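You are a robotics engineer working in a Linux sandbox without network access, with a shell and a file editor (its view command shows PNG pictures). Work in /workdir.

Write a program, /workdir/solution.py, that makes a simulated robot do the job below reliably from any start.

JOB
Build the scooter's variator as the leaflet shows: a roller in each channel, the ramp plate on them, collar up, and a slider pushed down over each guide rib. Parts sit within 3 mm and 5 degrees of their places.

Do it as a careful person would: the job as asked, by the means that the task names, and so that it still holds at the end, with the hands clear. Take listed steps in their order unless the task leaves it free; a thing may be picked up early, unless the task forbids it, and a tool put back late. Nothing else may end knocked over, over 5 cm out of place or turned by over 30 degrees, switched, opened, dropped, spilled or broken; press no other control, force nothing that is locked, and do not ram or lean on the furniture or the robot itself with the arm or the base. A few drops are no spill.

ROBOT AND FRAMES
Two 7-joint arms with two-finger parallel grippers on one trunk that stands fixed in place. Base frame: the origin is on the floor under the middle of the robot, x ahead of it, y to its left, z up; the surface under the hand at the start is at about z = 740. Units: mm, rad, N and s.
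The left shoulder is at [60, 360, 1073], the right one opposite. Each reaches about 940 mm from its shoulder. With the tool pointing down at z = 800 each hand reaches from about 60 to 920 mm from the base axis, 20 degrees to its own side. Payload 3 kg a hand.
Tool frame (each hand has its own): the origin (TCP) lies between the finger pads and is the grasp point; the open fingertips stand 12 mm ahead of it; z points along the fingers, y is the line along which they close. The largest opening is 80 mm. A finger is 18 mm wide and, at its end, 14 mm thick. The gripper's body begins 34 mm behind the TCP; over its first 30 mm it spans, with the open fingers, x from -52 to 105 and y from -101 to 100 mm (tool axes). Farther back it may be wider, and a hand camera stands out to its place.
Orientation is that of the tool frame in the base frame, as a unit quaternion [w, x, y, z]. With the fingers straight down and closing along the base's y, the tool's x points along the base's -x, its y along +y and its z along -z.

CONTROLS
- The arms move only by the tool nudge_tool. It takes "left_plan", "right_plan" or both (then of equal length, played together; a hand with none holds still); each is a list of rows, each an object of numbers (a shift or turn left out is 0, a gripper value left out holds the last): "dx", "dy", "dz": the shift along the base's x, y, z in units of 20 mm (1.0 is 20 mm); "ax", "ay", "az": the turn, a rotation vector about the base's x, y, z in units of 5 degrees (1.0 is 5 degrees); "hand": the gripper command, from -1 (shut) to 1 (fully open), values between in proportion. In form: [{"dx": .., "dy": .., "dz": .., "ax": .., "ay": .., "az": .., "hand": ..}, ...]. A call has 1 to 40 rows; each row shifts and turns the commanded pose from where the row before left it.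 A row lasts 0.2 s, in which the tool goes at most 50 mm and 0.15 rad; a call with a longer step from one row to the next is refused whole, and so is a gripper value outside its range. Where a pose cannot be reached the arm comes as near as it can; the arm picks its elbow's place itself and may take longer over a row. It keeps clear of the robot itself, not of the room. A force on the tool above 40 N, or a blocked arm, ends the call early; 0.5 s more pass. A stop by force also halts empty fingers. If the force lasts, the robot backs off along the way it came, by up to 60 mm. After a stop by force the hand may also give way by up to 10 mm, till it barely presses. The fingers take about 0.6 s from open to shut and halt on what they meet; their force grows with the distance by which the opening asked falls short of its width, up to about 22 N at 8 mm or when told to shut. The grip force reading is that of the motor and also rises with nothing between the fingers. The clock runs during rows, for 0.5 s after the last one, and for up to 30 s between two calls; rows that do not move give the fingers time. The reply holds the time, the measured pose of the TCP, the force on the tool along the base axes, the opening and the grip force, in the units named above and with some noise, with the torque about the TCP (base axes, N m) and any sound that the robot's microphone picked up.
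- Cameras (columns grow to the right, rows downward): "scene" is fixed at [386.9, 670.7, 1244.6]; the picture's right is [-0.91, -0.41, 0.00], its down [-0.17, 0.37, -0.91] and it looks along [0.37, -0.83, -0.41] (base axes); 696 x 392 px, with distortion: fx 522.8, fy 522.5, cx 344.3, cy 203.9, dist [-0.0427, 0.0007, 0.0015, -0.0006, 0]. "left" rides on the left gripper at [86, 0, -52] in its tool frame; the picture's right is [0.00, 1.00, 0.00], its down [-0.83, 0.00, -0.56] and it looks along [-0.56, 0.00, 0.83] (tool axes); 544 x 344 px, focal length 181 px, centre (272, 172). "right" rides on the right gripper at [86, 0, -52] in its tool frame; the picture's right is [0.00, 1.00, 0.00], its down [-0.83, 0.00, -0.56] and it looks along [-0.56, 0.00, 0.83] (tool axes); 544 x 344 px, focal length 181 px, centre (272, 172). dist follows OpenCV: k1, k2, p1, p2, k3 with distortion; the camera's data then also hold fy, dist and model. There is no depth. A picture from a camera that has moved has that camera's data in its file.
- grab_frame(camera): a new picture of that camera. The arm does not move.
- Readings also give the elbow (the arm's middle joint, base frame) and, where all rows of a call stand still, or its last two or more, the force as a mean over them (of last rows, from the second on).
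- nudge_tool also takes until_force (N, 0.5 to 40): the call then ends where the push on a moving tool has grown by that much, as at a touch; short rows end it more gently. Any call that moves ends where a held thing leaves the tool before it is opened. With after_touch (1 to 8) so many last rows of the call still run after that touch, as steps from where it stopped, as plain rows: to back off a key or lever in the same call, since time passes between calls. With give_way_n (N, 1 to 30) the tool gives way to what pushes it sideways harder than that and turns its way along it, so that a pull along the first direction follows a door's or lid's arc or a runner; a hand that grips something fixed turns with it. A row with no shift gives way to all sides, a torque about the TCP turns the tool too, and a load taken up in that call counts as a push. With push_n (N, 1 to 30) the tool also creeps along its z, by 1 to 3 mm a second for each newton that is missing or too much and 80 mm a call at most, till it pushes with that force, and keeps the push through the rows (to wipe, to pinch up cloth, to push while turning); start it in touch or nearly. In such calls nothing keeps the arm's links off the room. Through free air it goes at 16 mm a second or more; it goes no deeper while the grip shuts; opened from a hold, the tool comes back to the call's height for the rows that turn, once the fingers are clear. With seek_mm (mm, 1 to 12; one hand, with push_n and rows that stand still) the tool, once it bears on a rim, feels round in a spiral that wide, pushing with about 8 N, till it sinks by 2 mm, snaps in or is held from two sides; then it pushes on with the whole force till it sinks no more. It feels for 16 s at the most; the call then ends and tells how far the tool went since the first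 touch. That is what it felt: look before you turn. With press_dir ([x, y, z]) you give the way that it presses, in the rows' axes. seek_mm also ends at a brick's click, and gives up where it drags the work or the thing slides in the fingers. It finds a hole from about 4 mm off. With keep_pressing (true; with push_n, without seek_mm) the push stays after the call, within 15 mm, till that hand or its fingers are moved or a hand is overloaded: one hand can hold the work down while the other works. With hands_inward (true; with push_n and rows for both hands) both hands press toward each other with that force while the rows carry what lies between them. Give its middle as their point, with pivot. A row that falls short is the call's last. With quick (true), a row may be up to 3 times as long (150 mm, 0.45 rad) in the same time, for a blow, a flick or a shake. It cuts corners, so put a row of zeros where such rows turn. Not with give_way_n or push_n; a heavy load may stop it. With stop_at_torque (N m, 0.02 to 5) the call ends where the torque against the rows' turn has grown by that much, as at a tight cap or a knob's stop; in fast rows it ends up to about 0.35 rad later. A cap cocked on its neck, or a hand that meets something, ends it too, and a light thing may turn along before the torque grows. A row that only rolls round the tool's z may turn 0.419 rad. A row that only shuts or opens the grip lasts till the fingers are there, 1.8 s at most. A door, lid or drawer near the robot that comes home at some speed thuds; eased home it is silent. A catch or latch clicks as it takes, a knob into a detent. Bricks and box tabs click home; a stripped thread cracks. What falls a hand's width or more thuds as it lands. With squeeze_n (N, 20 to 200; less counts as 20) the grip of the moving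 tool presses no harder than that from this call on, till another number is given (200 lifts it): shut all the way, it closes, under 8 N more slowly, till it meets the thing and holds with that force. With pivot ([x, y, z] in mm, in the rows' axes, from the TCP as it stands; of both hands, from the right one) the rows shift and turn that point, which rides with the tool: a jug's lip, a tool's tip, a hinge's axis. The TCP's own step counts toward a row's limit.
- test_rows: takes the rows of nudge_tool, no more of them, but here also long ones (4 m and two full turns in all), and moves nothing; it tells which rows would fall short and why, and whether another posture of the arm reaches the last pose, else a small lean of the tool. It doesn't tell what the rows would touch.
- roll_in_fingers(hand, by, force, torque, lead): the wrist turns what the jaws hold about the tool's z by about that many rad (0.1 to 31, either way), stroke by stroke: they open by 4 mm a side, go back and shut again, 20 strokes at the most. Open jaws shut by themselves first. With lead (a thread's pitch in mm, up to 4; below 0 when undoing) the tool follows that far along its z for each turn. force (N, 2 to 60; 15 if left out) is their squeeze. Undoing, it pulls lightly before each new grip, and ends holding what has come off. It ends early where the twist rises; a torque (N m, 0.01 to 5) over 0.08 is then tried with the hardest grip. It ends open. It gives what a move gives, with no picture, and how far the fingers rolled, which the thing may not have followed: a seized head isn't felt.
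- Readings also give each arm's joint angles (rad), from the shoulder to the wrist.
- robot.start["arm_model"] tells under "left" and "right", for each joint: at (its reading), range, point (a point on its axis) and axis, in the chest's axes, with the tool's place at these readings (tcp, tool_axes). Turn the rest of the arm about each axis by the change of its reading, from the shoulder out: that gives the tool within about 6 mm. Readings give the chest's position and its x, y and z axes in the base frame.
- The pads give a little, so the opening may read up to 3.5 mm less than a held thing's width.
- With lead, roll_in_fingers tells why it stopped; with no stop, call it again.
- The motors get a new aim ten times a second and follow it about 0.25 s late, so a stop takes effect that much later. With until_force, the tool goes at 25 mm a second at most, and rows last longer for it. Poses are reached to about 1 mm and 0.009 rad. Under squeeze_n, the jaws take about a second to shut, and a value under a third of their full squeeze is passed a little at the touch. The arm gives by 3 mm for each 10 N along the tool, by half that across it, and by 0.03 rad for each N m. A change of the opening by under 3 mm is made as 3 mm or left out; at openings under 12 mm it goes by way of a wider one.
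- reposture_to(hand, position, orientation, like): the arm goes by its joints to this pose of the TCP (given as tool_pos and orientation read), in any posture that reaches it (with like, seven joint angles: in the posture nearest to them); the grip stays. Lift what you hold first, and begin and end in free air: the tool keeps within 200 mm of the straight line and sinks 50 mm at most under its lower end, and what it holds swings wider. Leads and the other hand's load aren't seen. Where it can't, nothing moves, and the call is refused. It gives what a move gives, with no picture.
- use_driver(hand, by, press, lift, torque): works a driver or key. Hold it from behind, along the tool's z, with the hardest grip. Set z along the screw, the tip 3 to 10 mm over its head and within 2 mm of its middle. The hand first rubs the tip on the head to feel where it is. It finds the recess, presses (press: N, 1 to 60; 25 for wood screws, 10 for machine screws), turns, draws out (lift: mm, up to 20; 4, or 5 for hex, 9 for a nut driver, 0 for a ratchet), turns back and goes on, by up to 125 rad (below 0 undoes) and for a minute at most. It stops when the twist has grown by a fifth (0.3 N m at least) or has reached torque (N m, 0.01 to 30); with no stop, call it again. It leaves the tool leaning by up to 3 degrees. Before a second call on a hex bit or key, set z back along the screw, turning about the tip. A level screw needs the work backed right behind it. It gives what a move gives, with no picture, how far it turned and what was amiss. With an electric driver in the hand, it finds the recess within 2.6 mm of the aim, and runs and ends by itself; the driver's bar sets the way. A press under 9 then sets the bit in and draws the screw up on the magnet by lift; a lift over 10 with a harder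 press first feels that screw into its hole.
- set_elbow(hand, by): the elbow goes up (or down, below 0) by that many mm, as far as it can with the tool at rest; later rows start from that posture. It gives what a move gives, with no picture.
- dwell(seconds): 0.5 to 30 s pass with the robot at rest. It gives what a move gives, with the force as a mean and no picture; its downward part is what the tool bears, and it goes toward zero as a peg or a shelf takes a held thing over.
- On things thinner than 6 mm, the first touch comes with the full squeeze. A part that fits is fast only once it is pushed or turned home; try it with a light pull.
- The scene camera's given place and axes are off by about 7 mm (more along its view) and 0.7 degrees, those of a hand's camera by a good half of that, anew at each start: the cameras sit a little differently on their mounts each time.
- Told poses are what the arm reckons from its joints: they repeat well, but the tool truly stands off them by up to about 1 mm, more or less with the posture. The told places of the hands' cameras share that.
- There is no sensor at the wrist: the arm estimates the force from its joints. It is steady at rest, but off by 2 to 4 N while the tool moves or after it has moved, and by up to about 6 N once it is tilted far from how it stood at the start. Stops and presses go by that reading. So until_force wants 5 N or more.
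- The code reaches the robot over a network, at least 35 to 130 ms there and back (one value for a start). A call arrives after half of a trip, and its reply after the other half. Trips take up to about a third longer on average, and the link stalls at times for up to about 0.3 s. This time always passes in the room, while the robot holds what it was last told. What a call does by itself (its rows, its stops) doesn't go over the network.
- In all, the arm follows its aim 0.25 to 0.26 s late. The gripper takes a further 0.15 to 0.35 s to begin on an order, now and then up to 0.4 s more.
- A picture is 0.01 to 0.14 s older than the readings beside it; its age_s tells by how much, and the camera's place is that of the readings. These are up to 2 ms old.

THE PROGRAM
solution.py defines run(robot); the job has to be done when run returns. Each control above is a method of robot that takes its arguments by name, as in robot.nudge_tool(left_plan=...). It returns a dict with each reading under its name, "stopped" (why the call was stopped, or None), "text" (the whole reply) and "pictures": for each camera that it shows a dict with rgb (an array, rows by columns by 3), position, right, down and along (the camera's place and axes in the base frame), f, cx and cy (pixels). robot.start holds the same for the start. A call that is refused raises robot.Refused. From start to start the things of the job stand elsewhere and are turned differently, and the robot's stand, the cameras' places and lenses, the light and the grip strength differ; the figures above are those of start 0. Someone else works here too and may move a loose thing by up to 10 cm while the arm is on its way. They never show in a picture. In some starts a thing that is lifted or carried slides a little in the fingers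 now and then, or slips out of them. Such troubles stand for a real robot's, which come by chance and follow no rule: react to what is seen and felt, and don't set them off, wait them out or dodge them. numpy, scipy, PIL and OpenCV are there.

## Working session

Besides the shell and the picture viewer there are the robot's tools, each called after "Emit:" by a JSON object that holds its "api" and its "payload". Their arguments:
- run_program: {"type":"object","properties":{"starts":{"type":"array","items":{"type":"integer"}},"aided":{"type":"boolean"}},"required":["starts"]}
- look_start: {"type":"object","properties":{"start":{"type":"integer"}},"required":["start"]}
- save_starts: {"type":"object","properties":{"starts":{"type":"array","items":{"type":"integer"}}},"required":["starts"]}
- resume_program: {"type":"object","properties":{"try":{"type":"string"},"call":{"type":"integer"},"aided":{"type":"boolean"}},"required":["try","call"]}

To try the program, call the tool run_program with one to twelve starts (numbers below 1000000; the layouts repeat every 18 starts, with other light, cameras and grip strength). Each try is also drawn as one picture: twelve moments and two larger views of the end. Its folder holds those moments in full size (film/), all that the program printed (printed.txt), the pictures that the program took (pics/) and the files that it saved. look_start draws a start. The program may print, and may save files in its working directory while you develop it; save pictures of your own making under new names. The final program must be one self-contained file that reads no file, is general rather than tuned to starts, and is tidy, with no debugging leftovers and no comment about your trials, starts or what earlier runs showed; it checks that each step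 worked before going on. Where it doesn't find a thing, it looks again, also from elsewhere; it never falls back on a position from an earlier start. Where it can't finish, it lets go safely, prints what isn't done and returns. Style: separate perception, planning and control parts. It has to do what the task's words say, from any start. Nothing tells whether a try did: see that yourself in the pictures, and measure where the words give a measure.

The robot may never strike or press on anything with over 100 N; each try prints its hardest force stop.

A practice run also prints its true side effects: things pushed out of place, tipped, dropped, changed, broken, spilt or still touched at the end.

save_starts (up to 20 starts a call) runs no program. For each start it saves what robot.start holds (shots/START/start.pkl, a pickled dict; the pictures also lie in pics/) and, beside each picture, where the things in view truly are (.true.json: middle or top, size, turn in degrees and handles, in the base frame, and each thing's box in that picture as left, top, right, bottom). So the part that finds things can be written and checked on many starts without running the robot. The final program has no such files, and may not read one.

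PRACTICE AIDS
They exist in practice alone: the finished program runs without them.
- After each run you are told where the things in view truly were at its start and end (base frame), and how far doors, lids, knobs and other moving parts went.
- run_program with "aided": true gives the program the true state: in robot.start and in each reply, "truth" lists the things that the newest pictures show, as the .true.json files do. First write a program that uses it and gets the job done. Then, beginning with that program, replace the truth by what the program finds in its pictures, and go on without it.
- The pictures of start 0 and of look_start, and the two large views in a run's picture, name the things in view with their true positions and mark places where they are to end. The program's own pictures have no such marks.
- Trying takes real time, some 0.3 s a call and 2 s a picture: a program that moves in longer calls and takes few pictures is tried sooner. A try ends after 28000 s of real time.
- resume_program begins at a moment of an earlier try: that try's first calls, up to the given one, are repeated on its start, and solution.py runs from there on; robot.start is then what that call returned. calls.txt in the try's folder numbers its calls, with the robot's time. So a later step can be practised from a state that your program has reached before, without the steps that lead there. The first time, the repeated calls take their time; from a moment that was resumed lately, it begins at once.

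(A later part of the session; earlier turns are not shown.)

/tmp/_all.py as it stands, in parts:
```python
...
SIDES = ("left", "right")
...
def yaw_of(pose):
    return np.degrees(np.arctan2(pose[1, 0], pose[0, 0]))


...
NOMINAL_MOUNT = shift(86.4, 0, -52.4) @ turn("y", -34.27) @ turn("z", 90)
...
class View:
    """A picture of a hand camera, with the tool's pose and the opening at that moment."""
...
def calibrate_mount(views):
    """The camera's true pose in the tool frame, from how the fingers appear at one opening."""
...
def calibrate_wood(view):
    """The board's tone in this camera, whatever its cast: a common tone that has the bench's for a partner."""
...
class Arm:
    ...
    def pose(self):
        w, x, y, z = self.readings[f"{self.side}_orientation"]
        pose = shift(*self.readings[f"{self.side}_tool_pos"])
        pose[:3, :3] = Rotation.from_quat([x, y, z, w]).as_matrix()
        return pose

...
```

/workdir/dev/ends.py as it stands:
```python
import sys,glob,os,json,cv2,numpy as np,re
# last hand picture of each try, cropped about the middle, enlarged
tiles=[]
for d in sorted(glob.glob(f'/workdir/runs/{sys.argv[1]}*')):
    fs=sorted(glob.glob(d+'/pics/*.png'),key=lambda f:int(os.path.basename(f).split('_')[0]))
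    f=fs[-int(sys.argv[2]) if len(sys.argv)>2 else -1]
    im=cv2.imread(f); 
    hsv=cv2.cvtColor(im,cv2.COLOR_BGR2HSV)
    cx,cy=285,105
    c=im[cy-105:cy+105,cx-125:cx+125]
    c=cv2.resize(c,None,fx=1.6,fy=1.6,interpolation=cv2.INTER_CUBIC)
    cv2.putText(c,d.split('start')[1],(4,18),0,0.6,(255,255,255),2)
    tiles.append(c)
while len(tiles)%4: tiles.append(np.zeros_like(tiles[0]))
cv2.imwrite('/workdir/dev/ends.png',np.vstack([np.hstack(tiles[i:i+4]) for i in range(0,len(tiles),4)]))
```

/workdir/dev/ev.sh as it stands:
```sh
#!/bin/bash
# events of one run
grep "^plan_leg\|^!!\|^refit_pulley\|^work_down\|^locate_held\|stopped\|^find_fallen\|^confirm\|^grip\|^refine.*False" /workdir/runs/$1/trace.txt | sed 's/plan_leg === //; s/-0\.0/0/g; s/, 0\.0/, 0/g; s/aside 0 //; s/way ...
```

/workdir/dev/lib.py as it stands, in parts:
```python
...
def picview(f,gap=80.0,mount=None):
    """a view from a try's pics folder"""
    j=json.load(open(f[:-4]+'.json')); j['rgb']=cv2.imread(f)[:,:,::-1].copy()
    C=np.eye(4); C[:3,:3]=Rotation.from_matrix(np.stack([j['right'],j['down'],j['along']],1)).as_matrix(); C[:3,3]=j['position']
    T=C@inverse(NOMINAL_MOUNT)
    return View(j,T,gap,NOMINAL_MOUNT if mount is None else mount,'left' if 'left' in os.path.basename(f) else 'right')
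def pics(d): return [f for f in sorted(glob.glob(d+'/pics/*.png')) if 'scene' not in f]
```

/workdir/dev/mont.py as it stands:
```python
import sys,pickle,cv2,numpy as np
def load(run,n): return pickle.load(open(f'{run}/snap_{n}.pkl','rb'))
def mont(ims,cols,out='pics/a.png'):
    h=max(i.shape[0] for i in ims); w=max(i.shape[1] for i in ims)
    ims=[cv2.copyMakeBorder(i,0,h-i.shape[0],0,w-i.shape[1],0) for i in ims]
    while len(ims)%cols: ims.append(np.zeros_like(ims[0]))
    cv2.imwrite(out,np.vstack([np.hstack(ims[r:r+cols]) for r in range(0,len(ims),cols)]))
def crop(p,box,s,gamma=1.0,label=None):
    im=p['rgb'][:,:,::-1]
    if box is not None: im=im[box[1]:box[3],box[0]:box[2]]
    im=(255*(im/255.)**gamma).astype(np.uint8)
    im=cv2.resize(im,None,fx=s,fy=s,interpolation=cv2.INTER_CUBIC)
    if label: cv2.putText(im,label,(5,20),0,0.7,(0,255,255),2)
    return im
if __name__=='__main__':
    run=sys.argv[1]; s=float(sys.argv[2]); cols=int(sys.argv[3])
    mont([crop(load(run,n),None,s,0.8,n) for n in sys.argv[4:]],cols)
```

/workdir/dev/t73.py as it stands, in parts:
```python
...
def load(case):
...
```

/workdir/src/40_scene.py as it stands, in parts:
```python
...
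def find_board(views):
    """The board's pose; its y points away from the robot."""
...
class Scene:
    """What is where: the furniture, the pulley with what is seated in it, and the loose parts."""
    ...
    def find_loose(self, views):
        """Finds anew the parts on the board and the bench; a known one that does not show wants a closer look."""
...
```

```bash
cd /workdir; f=runs/048_start1062/trace.txt; n=$(grep -n "^plan_leg" $f | sed -n 5p | cut -d: -f1); sed -n "$n,+36p" $f | cut -c1-210; echo; f=runs/048_start1032/trace.txt; n=$(grep -n "^plan_leg" $f | sed -n 2p | cut -d: -f1); sed -n "$((n+8)),+18p" $f | cut -c1-210; grep -rn "mark\|place" start0/pics/000_scene.json | head -3
```

```text
plan_leg === roller left w14 aside 0 from ([798.5, 155.7, 767.9], [89.0, -0.0, -0.0]) seat 2 cost 10.6 lean -0->-10 target [745. -63. 807.] way [0. 0. 0.] (1.6s)
  #172 t352.2 r n19 d[-328.3, -273.2, 209.9]   -> [440.5, -300.5, 1059.9] F[1.1, -0.4, -0.3] gap 18.9 0.0 j3 -0.3  
  #173 t356.7 l n19 d[357.9, -138.0, -254.5]   -> [798.9, 162.8, 805.3] F[-0.9, 0.9, 1.9] gap 18.9 0.1 j3 0.2  
  #175 look left [798.9 163.2 806.2] roll -91 lean -0 gap 18.9
confirm True x1 ([799.2, 155.6, 768.0], [92.5, -0.0, -0.0]) sup 0.69 
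  #176 t359.3 l n3 d[0.0, -0.7, -10.3]  {'until_force': 8} -> [799.1, 161.9, 795.3] F[0.0, 0.3, 2.4] gap 18.9 0.0 j3 0.2  
  #177 t361.1 l n6 d[0.0, 0.0, -14.0]  {'until_force': 8} -> [799.4, 162.2, 781.6] F[-1.1, -0.2, 2.2] gap 18.9 0.0 j3 0.2  
  #178 t362.6 l n3 d[0.0, 0.0, 0.0] [0.0]  -> [799.4, 162.2, 781.7] F[-1.1, -0.3, 1.9] gap 13.1 34.8 j3 0.2  
grip found ([799.2, 155.6, 768.0], [92.5, -0.0, -0.0]) held ([-6.5, -0.0, 13.7], [180.0, 0.0, 180.0]) plan [-6.5, -0.0, 13.0] 
  #179 t364.6 l n7 d[0.0, 0.0, 15.0]  {'until_force': 7} -> [799.2, 162.2, 797.1] F[-0.8, -0.6, -0.7] gap 13.1 35.4 j3 0.2  
  #180 t369.6 l n21 d[-51.0, -223.5, 54.7]   -> [747.7, -62.0, 851.6] F[1.3, 1.2, 0.8] gap 13.1 35.0 j3 0.3  
  #181 t371.1 l n4 d[0.5, 0.7, -16.3]  {'until_force': 10} -> [748.6, -61.5, 835.8] F[0.3, 1.4, 0.4] gap 13.1 35.0 j3 0.3  
  #183 look left [748.6 -61.4 835.8] roll -150 lean -10 gap 13.1
refit_pulley True ([768.7, -49.7, 754.1], [60.2, 0.0, 0.0]) sup 0.67 (1.8s)
aim_at_seat in hand ([-9.0, 0.1, 14.8], [-0.1, 0.0, 0.3]) vs [-6.5, -0.0, 13.7] sup 0.81 (2.4s)
  #184 t375.9 l n3 d[-0.3, -0.1, -10.2]  {'until_force': 8} -> [748.5, -60.9, 825.3] F[-0.6, 1.0, -0.1] gap 13.1 35.0 j3 0.3  
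  #185 t376.9 l n2 d[-0.1, -0.4, 0.2]  {'until_force': 8} -> [748.5, -60.9, 825.5] F[-0.6, 1.0, 0.0] gap 13.1 34.5 j3 0.3  
  #186 t378.0 l n2 d[0.4, -0.1, 0.1]  {'until_force': 8} -> [748.5, -60.9, 825.4] F[-0.7, 0.9, -0.1] gap 13.1 34.8 j3 0.3  
  #187 t379.0 l n2 d[-1.1, -1.0, 0.1]  {'until_force': 8} -> [747.7, -62.2, 825.5] F[-0.9, 1.3, 0.3] gap 13.1 36.0 j3 0.3  
  #188 t381.1 l n7 d[0.0, 0.0, -5.0]  {'until_force': 8} -> [747.8, -62.5, 820.9] F[-0.3, 0.4, 0.3] gap 13.1 34.7 j3 0.3  
  #189 t382.7 l n3 d[0.0, 0.0, 0.0] [19.6]  -> [748.7, -62.1, 821.0] F[1.6, 0.7, 0.7] gap 19.8 0.1 j3 0.3  
  #190 t384.8 l n7 d[0.0, 0.0, 30.0]   -> [748.1, -62.7, 850.9] F[-0.9, 0.9, -0.2] gap 20.2 0.0 j3 0.3  
  #192 look left [748.2 -62.7 850.8] roll -150 lean -10 gap 20.2
fit_in_seat roller 2 ([-0.0, -1.5, 0.0], [-2.1, 0.0, 2.7]) sup 0.56 len 68 col 0.83 
plan_leg === roller right w14 aside 0 from ([719.1, 45.5, 768.0], [89.8, -0.0, 0.0]) seat 5 cost 9.8 lean 0->-0 target [793. -36. 805.] way [0. 0. 0.] 
  #193 t394.2 l n32 d[-308.2, 362.7, 209.2]   -> [439.3, 300.4, 1059.3] F[-0.1, 1.1, 0.9] gap 20.2 0.0 j3 0.1  
  #194 t402.2 r n33 d[215.4, 331.8, -265.5] [80.0]  -> [656.1, 30.4, 794.2] F[0.6, -0.7, 1.0] gap 80.0 0.2 j3 -0.1  
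  #196 look right [656.   30.5 794.8] roll 160 lean 0 gap 80.0
  #197 t405.4 r n6 d[23.8, 66.6, -0.4]   -> [679.3, 97.7, 794.3] F[2.0, 0.4, 0.2] gap 80.0 0.0 j3 -0.0  
  #199 look right [679.4  97.4 794.5] roll 160 lean 0 gap 80.0
confirm True x2 ([718.5, 45.3, 768.6], [90.1, 0.0, 0.0]) sup 0.67 
  #200 t411.3 r n15 d[39.1, -57.1, 14.1] [20.0]  -> [719.5, 40.4, 808.8] F[1.1, 0.6, 0.1] gap 20.5 0.0 j3 -0.3  
  #202 look right [719.5  40.3 808.5] roll 90 lean 0 gap 20.5
confirm True x1 ([719.1, 45.3, 768.7], [87.4, 0.0, 0.0]) sup 0.79 
  #203 t413.9 r n3 d[-0.6, -0.1, -11.1]  {'until_force': 8} -> [718.2, 40.0, 797.5] F[0.3, 0.2, 0.7] gap 20.5 0.0 j3 -0.3  
  #204 t414.9 r n2 d[0.4, 0.2, 0.1]  {'until_force': 8} -> [718.2, 39.9, 797.4] F[0.3, 0.2, 0.7] gap 20.5 0.0 j3 -0.3  
  #205 t416.0 r n2 d[0.4, -0.3, 0.2]  {'until_force': 8} -> [719.4, 40.1, 797.5] F[-0.4, 0.2, 1.3] gap 20.5 0.0 j3 -0.3  

  #114 t230.6 l n7 d[0.0, 0.0, 15.0]  {'until_force': 7} -> [798.7, 52.1, 794.9] F[1.4, 0.7, -1.5] gap 13.1 36.7 j3 0.3  
  #115 t235.3 l n20 d[-50.9, -114.8, 54.6]   -> [747.8, -62.8, 849.9] F[-0.8, 2.0, -1.4] gap 13.1 37.2 j3 0.3  
  #116 t237.0 l n5 d[0.0, 0.1, -18.0]  {'until_force': 10} -> [747.5, -62.5, 832.1] F[0.5, 0.4, 1.0] gap 13.1 37.2 j3 0.3  
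  #118 look left [747.4 -62.5 832.1] roll -150 lean -10 gap 13.1
refit_pulley True ([768.2, -50.9, 754.5], [59.9, 0.0, 0.0]) sup 0.73 (1.8s)
aim_at_seat in hand ([-8.5, 0.0, 12.8], [0.5, 0.0, -0.4]) vs [-5.8, -0.0, 11.5] sup 0.82 (2.5s)
  #119 t241.8 l n3 d[-0.0, -0.3, -9.5]  {'until_force': 8} -> [747.6, -62.7, 821.9] F[2.4, 2.6, 1.1] gap 13.1 37.0 j3 0.3  
  #120 t243.9 l n7 d[0.0, 0.0, -5.0]  {'until_force': 8} -> [747.5, -62.7, 817.2] F[0.7, 0.1, 3.0] gap 13.1 37.0 j3 0.3  
  #121 t245.5 l n3 d[0.0, 0.0, 0.0] [19.6]  -> [747.9, -62.6, 817.3] F[2.6, 0.4, 2.2] gap 19.0 0.0 j3 0.3  
  #122 t247.5 l n7 d[0.0, 0.0, 30.0]   -> [747.6, -62.8, 847.3] F[2.2, 1.4, -0.2] gap 19.2 0.1 j3 0.3  
  #124 look left [747.5 -62.9 847.2] roll -150 lean -10 gap 19.2
fit_in_seat roller 2 ([0.2, -0.2, 0.1], [0.1, -0.0, 1.3]) sup 0.62 len 74 col 1.00 
plan_leg === roller right w14 aside 0 from ([718.7, 154.3, 768.7], [90.8, -0.0, -0.0]) seat 4 cost 11.9 lean 25->-0 target [792. -65. 805.] way [0. 0. 0.] (2.9s)
  #125 t259.1 l n32 d[-307.5, 362.9, 212.8]   -> [439.3, 299.8, 1059.2] F[1.3, -0.7, -0.1] gap 19.2 0.0 j3 0.2  
  #126 t267.6 r n39 d[217.0, 393.6, -258.9]   -> [656.5, 94.5, 799.5] F[-1.0, -2.6, -0.7] gap 80.0 0.0 j3 0.6  
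  #128 look right [656.4  94.7 800.5] roll -160 lean -0 gap 80.0
  #129 t270.8 r n6 d[-23.9, 65.4, 0.5]   -> [632.0, 159.8, 799.8] F[-1.3, -0.3, -0.1] gap 80.0 0.1 j3 0.6  
  #131 look right [632.2 159.7 800.9] roll -160 lean 0 gap 80.0
confirm True x2 ([718.5, 155.6, 769.1], [89.8, 0.0, -0.0]) sup 0.80 
```

View /workdir/runs/048_start1062/film.png

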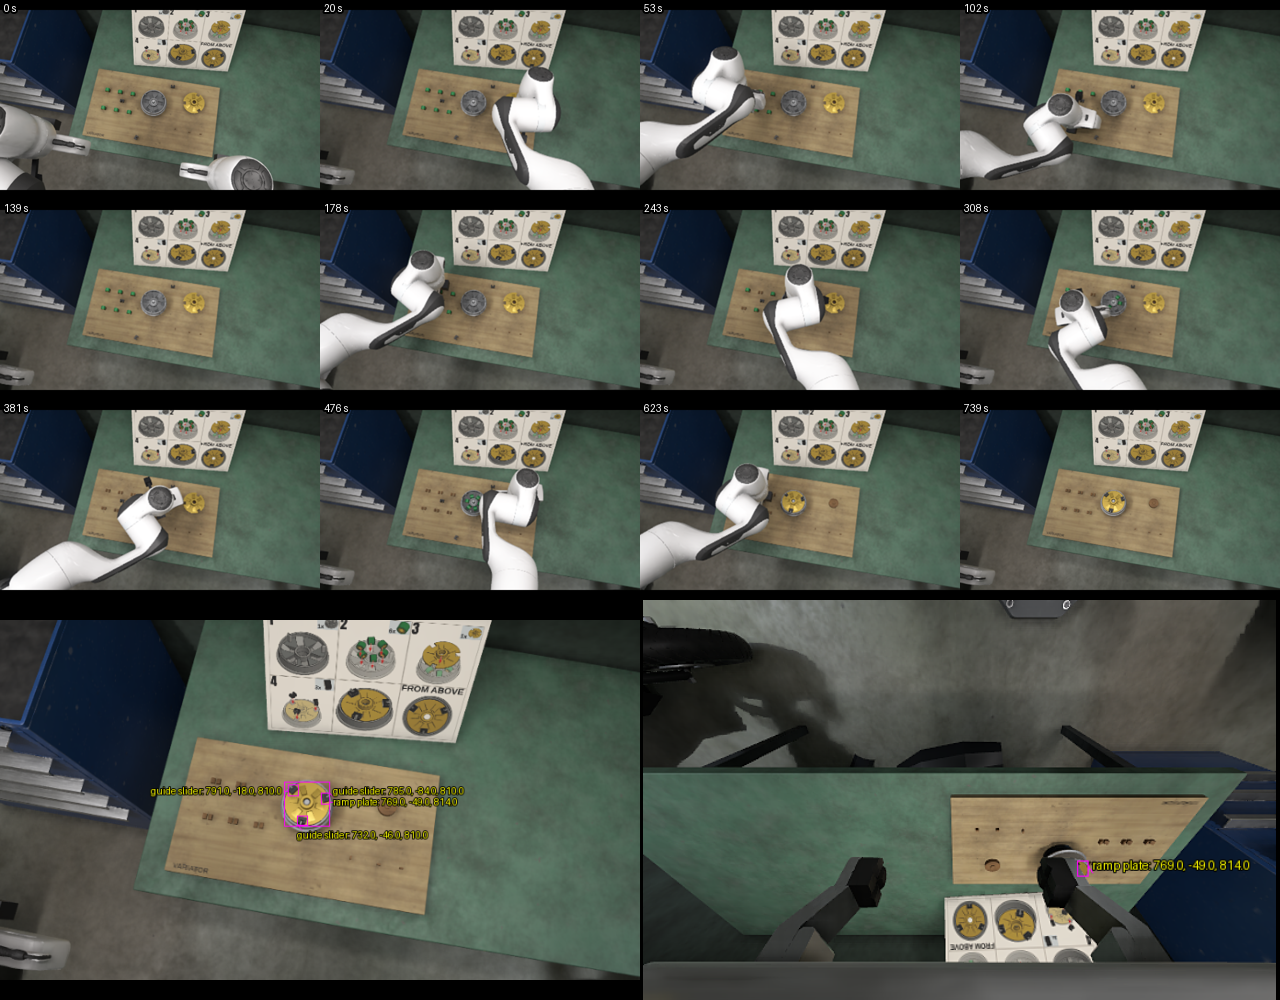

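```bash
cd /workdir; for s in 214 1096 1019; do echo "## $s"; dev/ev.sh 048_start$s 170 | grep -v "^refit_pulley True" | grep -B4 -A7 "^!! assemble" ; done; python dev/ends.py 048
```

```text
## 214
  #218 t418.9 r n13 d[0.0, 0, -8.0]  {'until_force': 6} -> [768.7, 49.6, 824.5] F[-1.0, 0.2, 0.5] gap 27.6 23.7 j3 0.2 stopped in row 12 (right hand):  
work_down True [ 0.2 -0.3 -0.8] 
slider right w17 from ([824.8, -206.9, 763.1], [68.8, 0, 0]) seat 1 cost 5.6 lean 0->0 target [731.  49. 811.]  
confirm False x1 ([824.8, -206.9, 763.1], [68.8, 0, 0]) sup 0.00 
!! assemble the slider is no longer where it was
slider left w17 from ([599.2, -54.8, 763.3], [-27.1, 0, 0]) seat 1 cost 5.0 lean 0->0 target [731.  49. 810.]  
confirm True x2 ([599.0, -54.9, 762.4], [-26.9, 0, 0]) sup 0.63 
confirm True x1 ([598.8, -54.7, 762.5], [-26.6, 0, 0]) sup 0.75 
grip found ([598.8, -54.7, 762.5], [-26.6, 0, 0]) held ([0.3, 0, 12.9], [180.0, 0, 180.0]) plan [0, 0, 13.0] 
work_down True [0.4 0.2 0.6] 
slider right w17 from ([866.1, -137.3, 760.8], [30.9, -90.0, 0]) seat None cost 27.8 lean 15->15 target [616.  10. 759.]  (9.0s)
confirm True x1 ([865.4, -137.7, 760.7], [31.0, -90.0, 0]) sup 0.65 
## 1096
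confirm True x1 ([804.2, -114.9, 765.0], [99.5, 0, 0]) sup 0.60 
grip found ([804.2, -114.9, 765.0], [99.5, 0, 0]) held ([0.8, 0, 19.0], [30.1, 5.2, -177.0]) plan [1.0, 0, 17.9] 
  #235 t430.8 r n19 d[-35.5, 164.9, 72.4]   -> [792.8, -57.9, 843.4] F[-0.3, 0.7, 1.5] gap 0.0 27.1 j3 0.3 stopped in row 8 (right hand): the held thing left the tool 
!! aim_at_seat the plate slipped out of the fingers
!! assemble the plate slipped out of the fingers
plate right w28 from ([796.6, -74.2, 762.9], [89.8, 9.7, -2.6]) seat 0 cost 5.7 lean 3->12 target [769.  50. 808.]  
confirm True x1 ([796.9, -75.0, 763.2], [89.3, 9.7, -2.6]) sup 0.51 
grip found ([796.9, -75.0, 763.2], [89.3, 9.7, -2.6]) held ([2.2, 0, 17.8], [45.6, 8.5, -171.5]) plan [2.0, 0, 17.8] 
locate_held SLID plate [0.3 0.1 3.8] [-0.   0.4 -0.6] 
  #283 t544.9 r n13 d[0.0, 0, -8.0]  {'until_force': 6} -> [768.4, 48.1, 829.6] F[0.0, 1.1, 1.4] gap 26.8 34.8 j3 0.5 stopped in row 11 (right hand):  
work_down True [ 0.7 -0.  -0.4] 
slider right w17 from ([824.6, -207.1, 763.6], [68.0, 0, 0]) seat 1 cost 5.6 lean 0->-0 target [731.  50. 811.]  
confirm False x1 ([824.6, -207.1, 763.6], [68.0, 0, 0]) sup 0.02 
!! assemble the slider is no longer where it was
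slider right w17 from ([763.0, -166.2, 763.7], [-0.9, 0, 0]) seat 1 cost 5.4 lean 0->0 target [731.  50. 811.]  
confirm True x1 ([763.4, -167.0, 763.7], [0.3, 0, 0]) sup 0.39 
grip found ([763.4, -167.0, 763.7], [0.3, 0, 0]) held ([-0.6, 0, 13.7], [0.0, 0, 180.0]) plan [0, 0, 13.0] 
work_down True [-0.3  0.1 -0.6] 
slider left w17 from ([599.6, -55.0, 763.8], [-27.3, 0, 0]) seat 0 cost 5.3 lean 0->0 target [789.  83. 811.]  
confirm True x2 ([598.8, -54.6, 763.6], [-27.5, 0, 0]) sup 0.67 
confirm True x1 ([598.2, -54.3, 763.6], [-26.6, 0, 0]) sup 0.76 
## 1019
slider left w20 aside -0 from ([858.9, -21.3, 763.0], [-96.6, 0, 0]) seat None cost 11.8 lean 36->36 target [669. -11. 763.]  (15.3s)
confirm True x2 ([860.3, -19.5, 764.2], [-97.3, 0, 0]) sup 0.60 
confirm True x1 ([860.0, -19.4, 764.3], [-98.0, 0, 0]) sup 0.58 
  #324 t630.0 l n6 d[0.0, 0, -14.0]  {'until_force': 8} -> [857.4, -12.6, 779.5] F[-0.7, 0.4, 2.2] gap 27.3 0.0 j3 0.4 stopped in row 6 (left hand):  
!! assemble the hand touched something on its way down to the slider
slider left w20 aside -1 from ([860.2, -20.7, 763.6], [-97.5, 0, 0]) seat None cost 12.9 lean 37->37 target [669. -11. 764.]  (15.5s)
confirm True x2 ([860.6, -19.9, 763.9], [-96.9, 0, 0]) sup 0.69 
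confirm True x1 ([860.1, -19.2, 764.1], [-97.4, 0, 0]) sup 0.60 
grip found ([860.1, -19.2, 764.1], [-97.4, 0, 0]) held ([5.8, 1.6, 16.7], [-100.3, -32.2, 151.1]) plan [4.7, 1.6, 15.6] 
slider right w17 from ([673.6, -7.9, 761.5], [-116.4, -90.0, 0]) seat None cost 26.5 lean 0->0 target [616. -11. 760.]  (9.0s)
confirm True x2 ([673.0, -8.8, 760.8], [-116.7, -90.0, 0]) sup 0.52 
confirm True x1 ([673.0, -8.5, 760.9], [-116.3, -90.0, 0]) sup 0.67 
```

View /workdir/dev/ends.png

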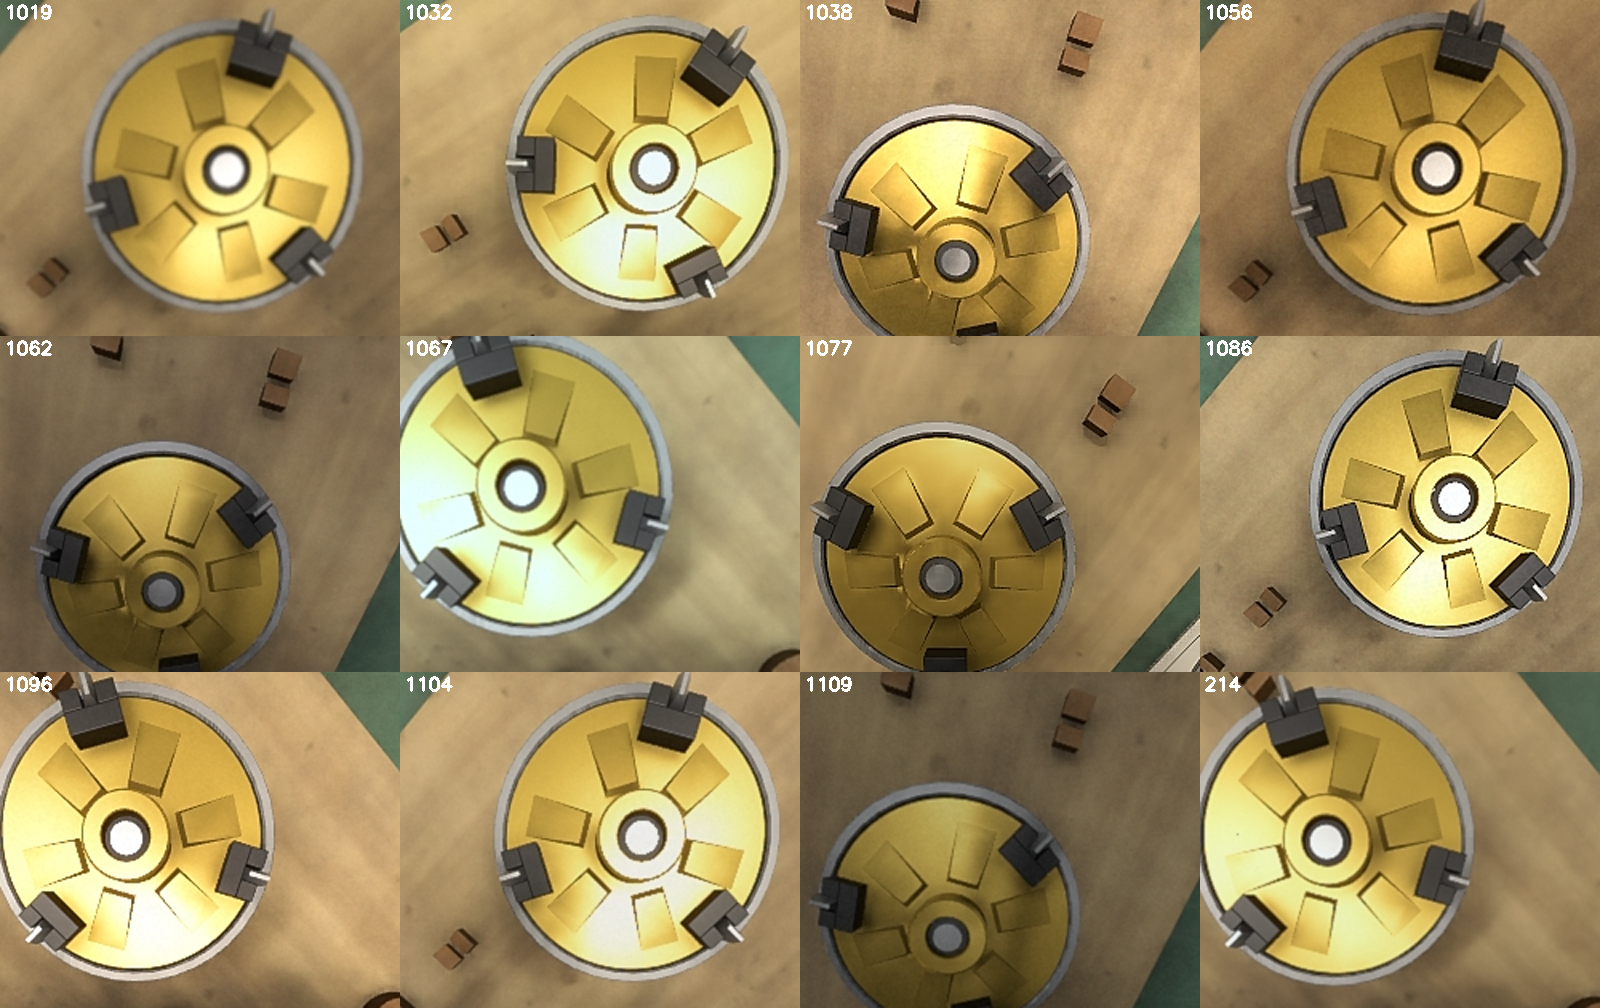

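```bash
cd /workdir/dev; cat > t89.py <<'E'
from lib import *
import time
YP=pickle.load(open('yp.pkl','rb'))
def spoil(v,how,rng,g):
    im=v.rgb.astype(np.float32)
    if how=='blur': im=cv2.GaussianBlur(im,(0,0),0.9)+rng.normal(0,1.5,im.shape)
    if how=='bright': im=im*1.35
    if how=='dark': im=im*0.65+rng.normal(0,2.5,im.shape)
    if how=='cast': im=im*g[v.side]
    p=dict(rgb=np.clip(im,0,255).astype(np.uint8),f=v.focal,cx=272,cy=172)
    return View(p,v.tool,v.gap,NOMINAL_MOUNT,v.side)
def truth(s):
    T=[t for f in glob.glob(f'/workdir/shots/{s%18}/pics/000_*.true.json') for t in (lambda j:j if isinstance(j,list) else j.get('things'))(json.load(open(f)))]
    return T
dirs=sorted(glob.glob('/workdir/runs/048*')+glob.glob('/workdir/runs/040*'))[int(sys.argv[1])::2]
for d in dirs:
    s=int(d.split('start')[1]); rng=np.random.default_rng(s); V0=[picview(f,79.9) for f in pics(d)[2:10]]
    g={k:np.exp(rng.choice([-1,1],3)*0.11) for k in SIDES}; M0={}
    for how in ('none','blur','bright','dark','cast'):
        V=[spoil(v,how,rng,g) for v in V0]; msg=''
        try:
            W={v.side:calibrate_wood(v) for v in V[:2]}
            for v in V: v.wood=W[v.side]
            find_board(V[:2])
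            for side in SIDES:
                own=[v for v in V if v.side==side]; m,sup=calibrate_mount(own); M0.setdefault(side,m)
                msg+=' m %.2f d%.1f'%(sup,np.linalg.norm((m-M0[side])[:3,3]))
                for v in own: v.mount=m
            sc=Scene(V); sc.find_loose(V)
            P=np.array([p.pose[:3,3] for p in sc.loose])
            if how=='none': P0=P
            lost=[(p.round().tolist()) for p in P0 if np.linalg.norm(P[:,:2]-p[:2],axis=1).min()>6]
            msg+=' pulley %s yaw %.1f n %d lost %s'%((sc.pulley[:3,3]-[769,YP[s%18],754]).round(1),yaw_of(sc.pulley),len(P),lost)
        except Setback as e: msg+=' !! '+str(e)
        print(s,how,msg,flush=True)
E
(timeout 2400 python -u t89.py 0 > t89_0.txt 2>&1 & timeout 2400 python -u t89.py 1 > t89_1.txt 2>&1; wait)
```

```text
Still running in the background as job /tmp/bash_jobs.1000/65509e7cf239 (pid 13778).
```

```bash
cd /workdir/dev; cat t89_[01].txt | wc -l; cat t89_[01].txt | grep -v "n 10 lost \[\]" | cut -c1-200; echo; python - <<'E'
import re,numpy as np,collections
D=collections.defaultdict(list)
for l in open('t89_0.txt').readlines()+open('t89_1.txt').readlines():
    how=l.split()[1]
    for a,b in re.findall(r'm ([\d.]+) d([\d.]+)',l): D[how].append((float(a),float(b)))
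for k,v in D.items(): v=np.array(v); print(k,'mount support min/med',v[:,0].min(),np.median(v[:,0]),'shift max',np.sort(v[:,1])[-3:])
E
```

```text
120
210 dark  m 0.84 d0.0 m 0.80 d0.0 pulley [ 0.2  0.1 -0. ] yaw 60.0 n 10 lost [[721.0, -188.0, 763.0]]
203 bright  m 0.89 d0.0 m 0.90 d0.0 pulley [ 0.2 -0.5  1.5] yaw 61.0 n 10 lost [[802.0, -115.0, 764.0], [800.0, 144.0, 770.0], [800.0, 255.0, 769.0], [800.0, 200.0, 769.0]]
205 bright  m 0.86 d0.2 m 0.91 d0.1 pulley [-0.5  0.7  0.9] yaw 59.4 n 9 lost [[804.0, -213.0, 764.0], [889.0, -212.0, 763.0]]

none mount support min/med 0.72 0.885 shift max [0. 0. 0.]
blur mount support min/med 0.65 0.785 shift max [0.5 0.5 0.5]
bright mount support min/med 0.79 0.9 shift max [0.3 0.4 0.4]
dark mount support min/med 0.65 0.84 shift max [0.1 0.1 0.2]
cast mount support min/med 0.71 0.88 shift max [0.1 0.1 0.1]
```

```bash
cd /workdir && ls && cat build.sh && ./build.sh final && wc -l solution.py && awk 'length>120' solution.py | wc -l && python -c "import ast;ast.parse(open('solution.py').read())" && grep -n "open(\|imwrite\|pickle\|truth\|\.save(" solution.py
```

```text
__pycache__
build.sh
dev
pics
runs
shots
solution.py
src
start0
#!/bin/bash
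cd /workdir
if [ "$1" = final ]; then cat src/[0-8]*.py > solution.py
elif [ "$1" = drop ]; then cat src/[0-8]*.py dev/hook.py dev/hook2.py dev/hook3.py > solution.py; echo "$2" >> solution.py
else cat src/[0-8]*.py dev/hook.py dev/hook2.py > solution.py; echo "$1" >> solution.py; fi
python -m py_compile solution.py && wc -l solution.py
2106 solution.py
2106 solution.py
0
```

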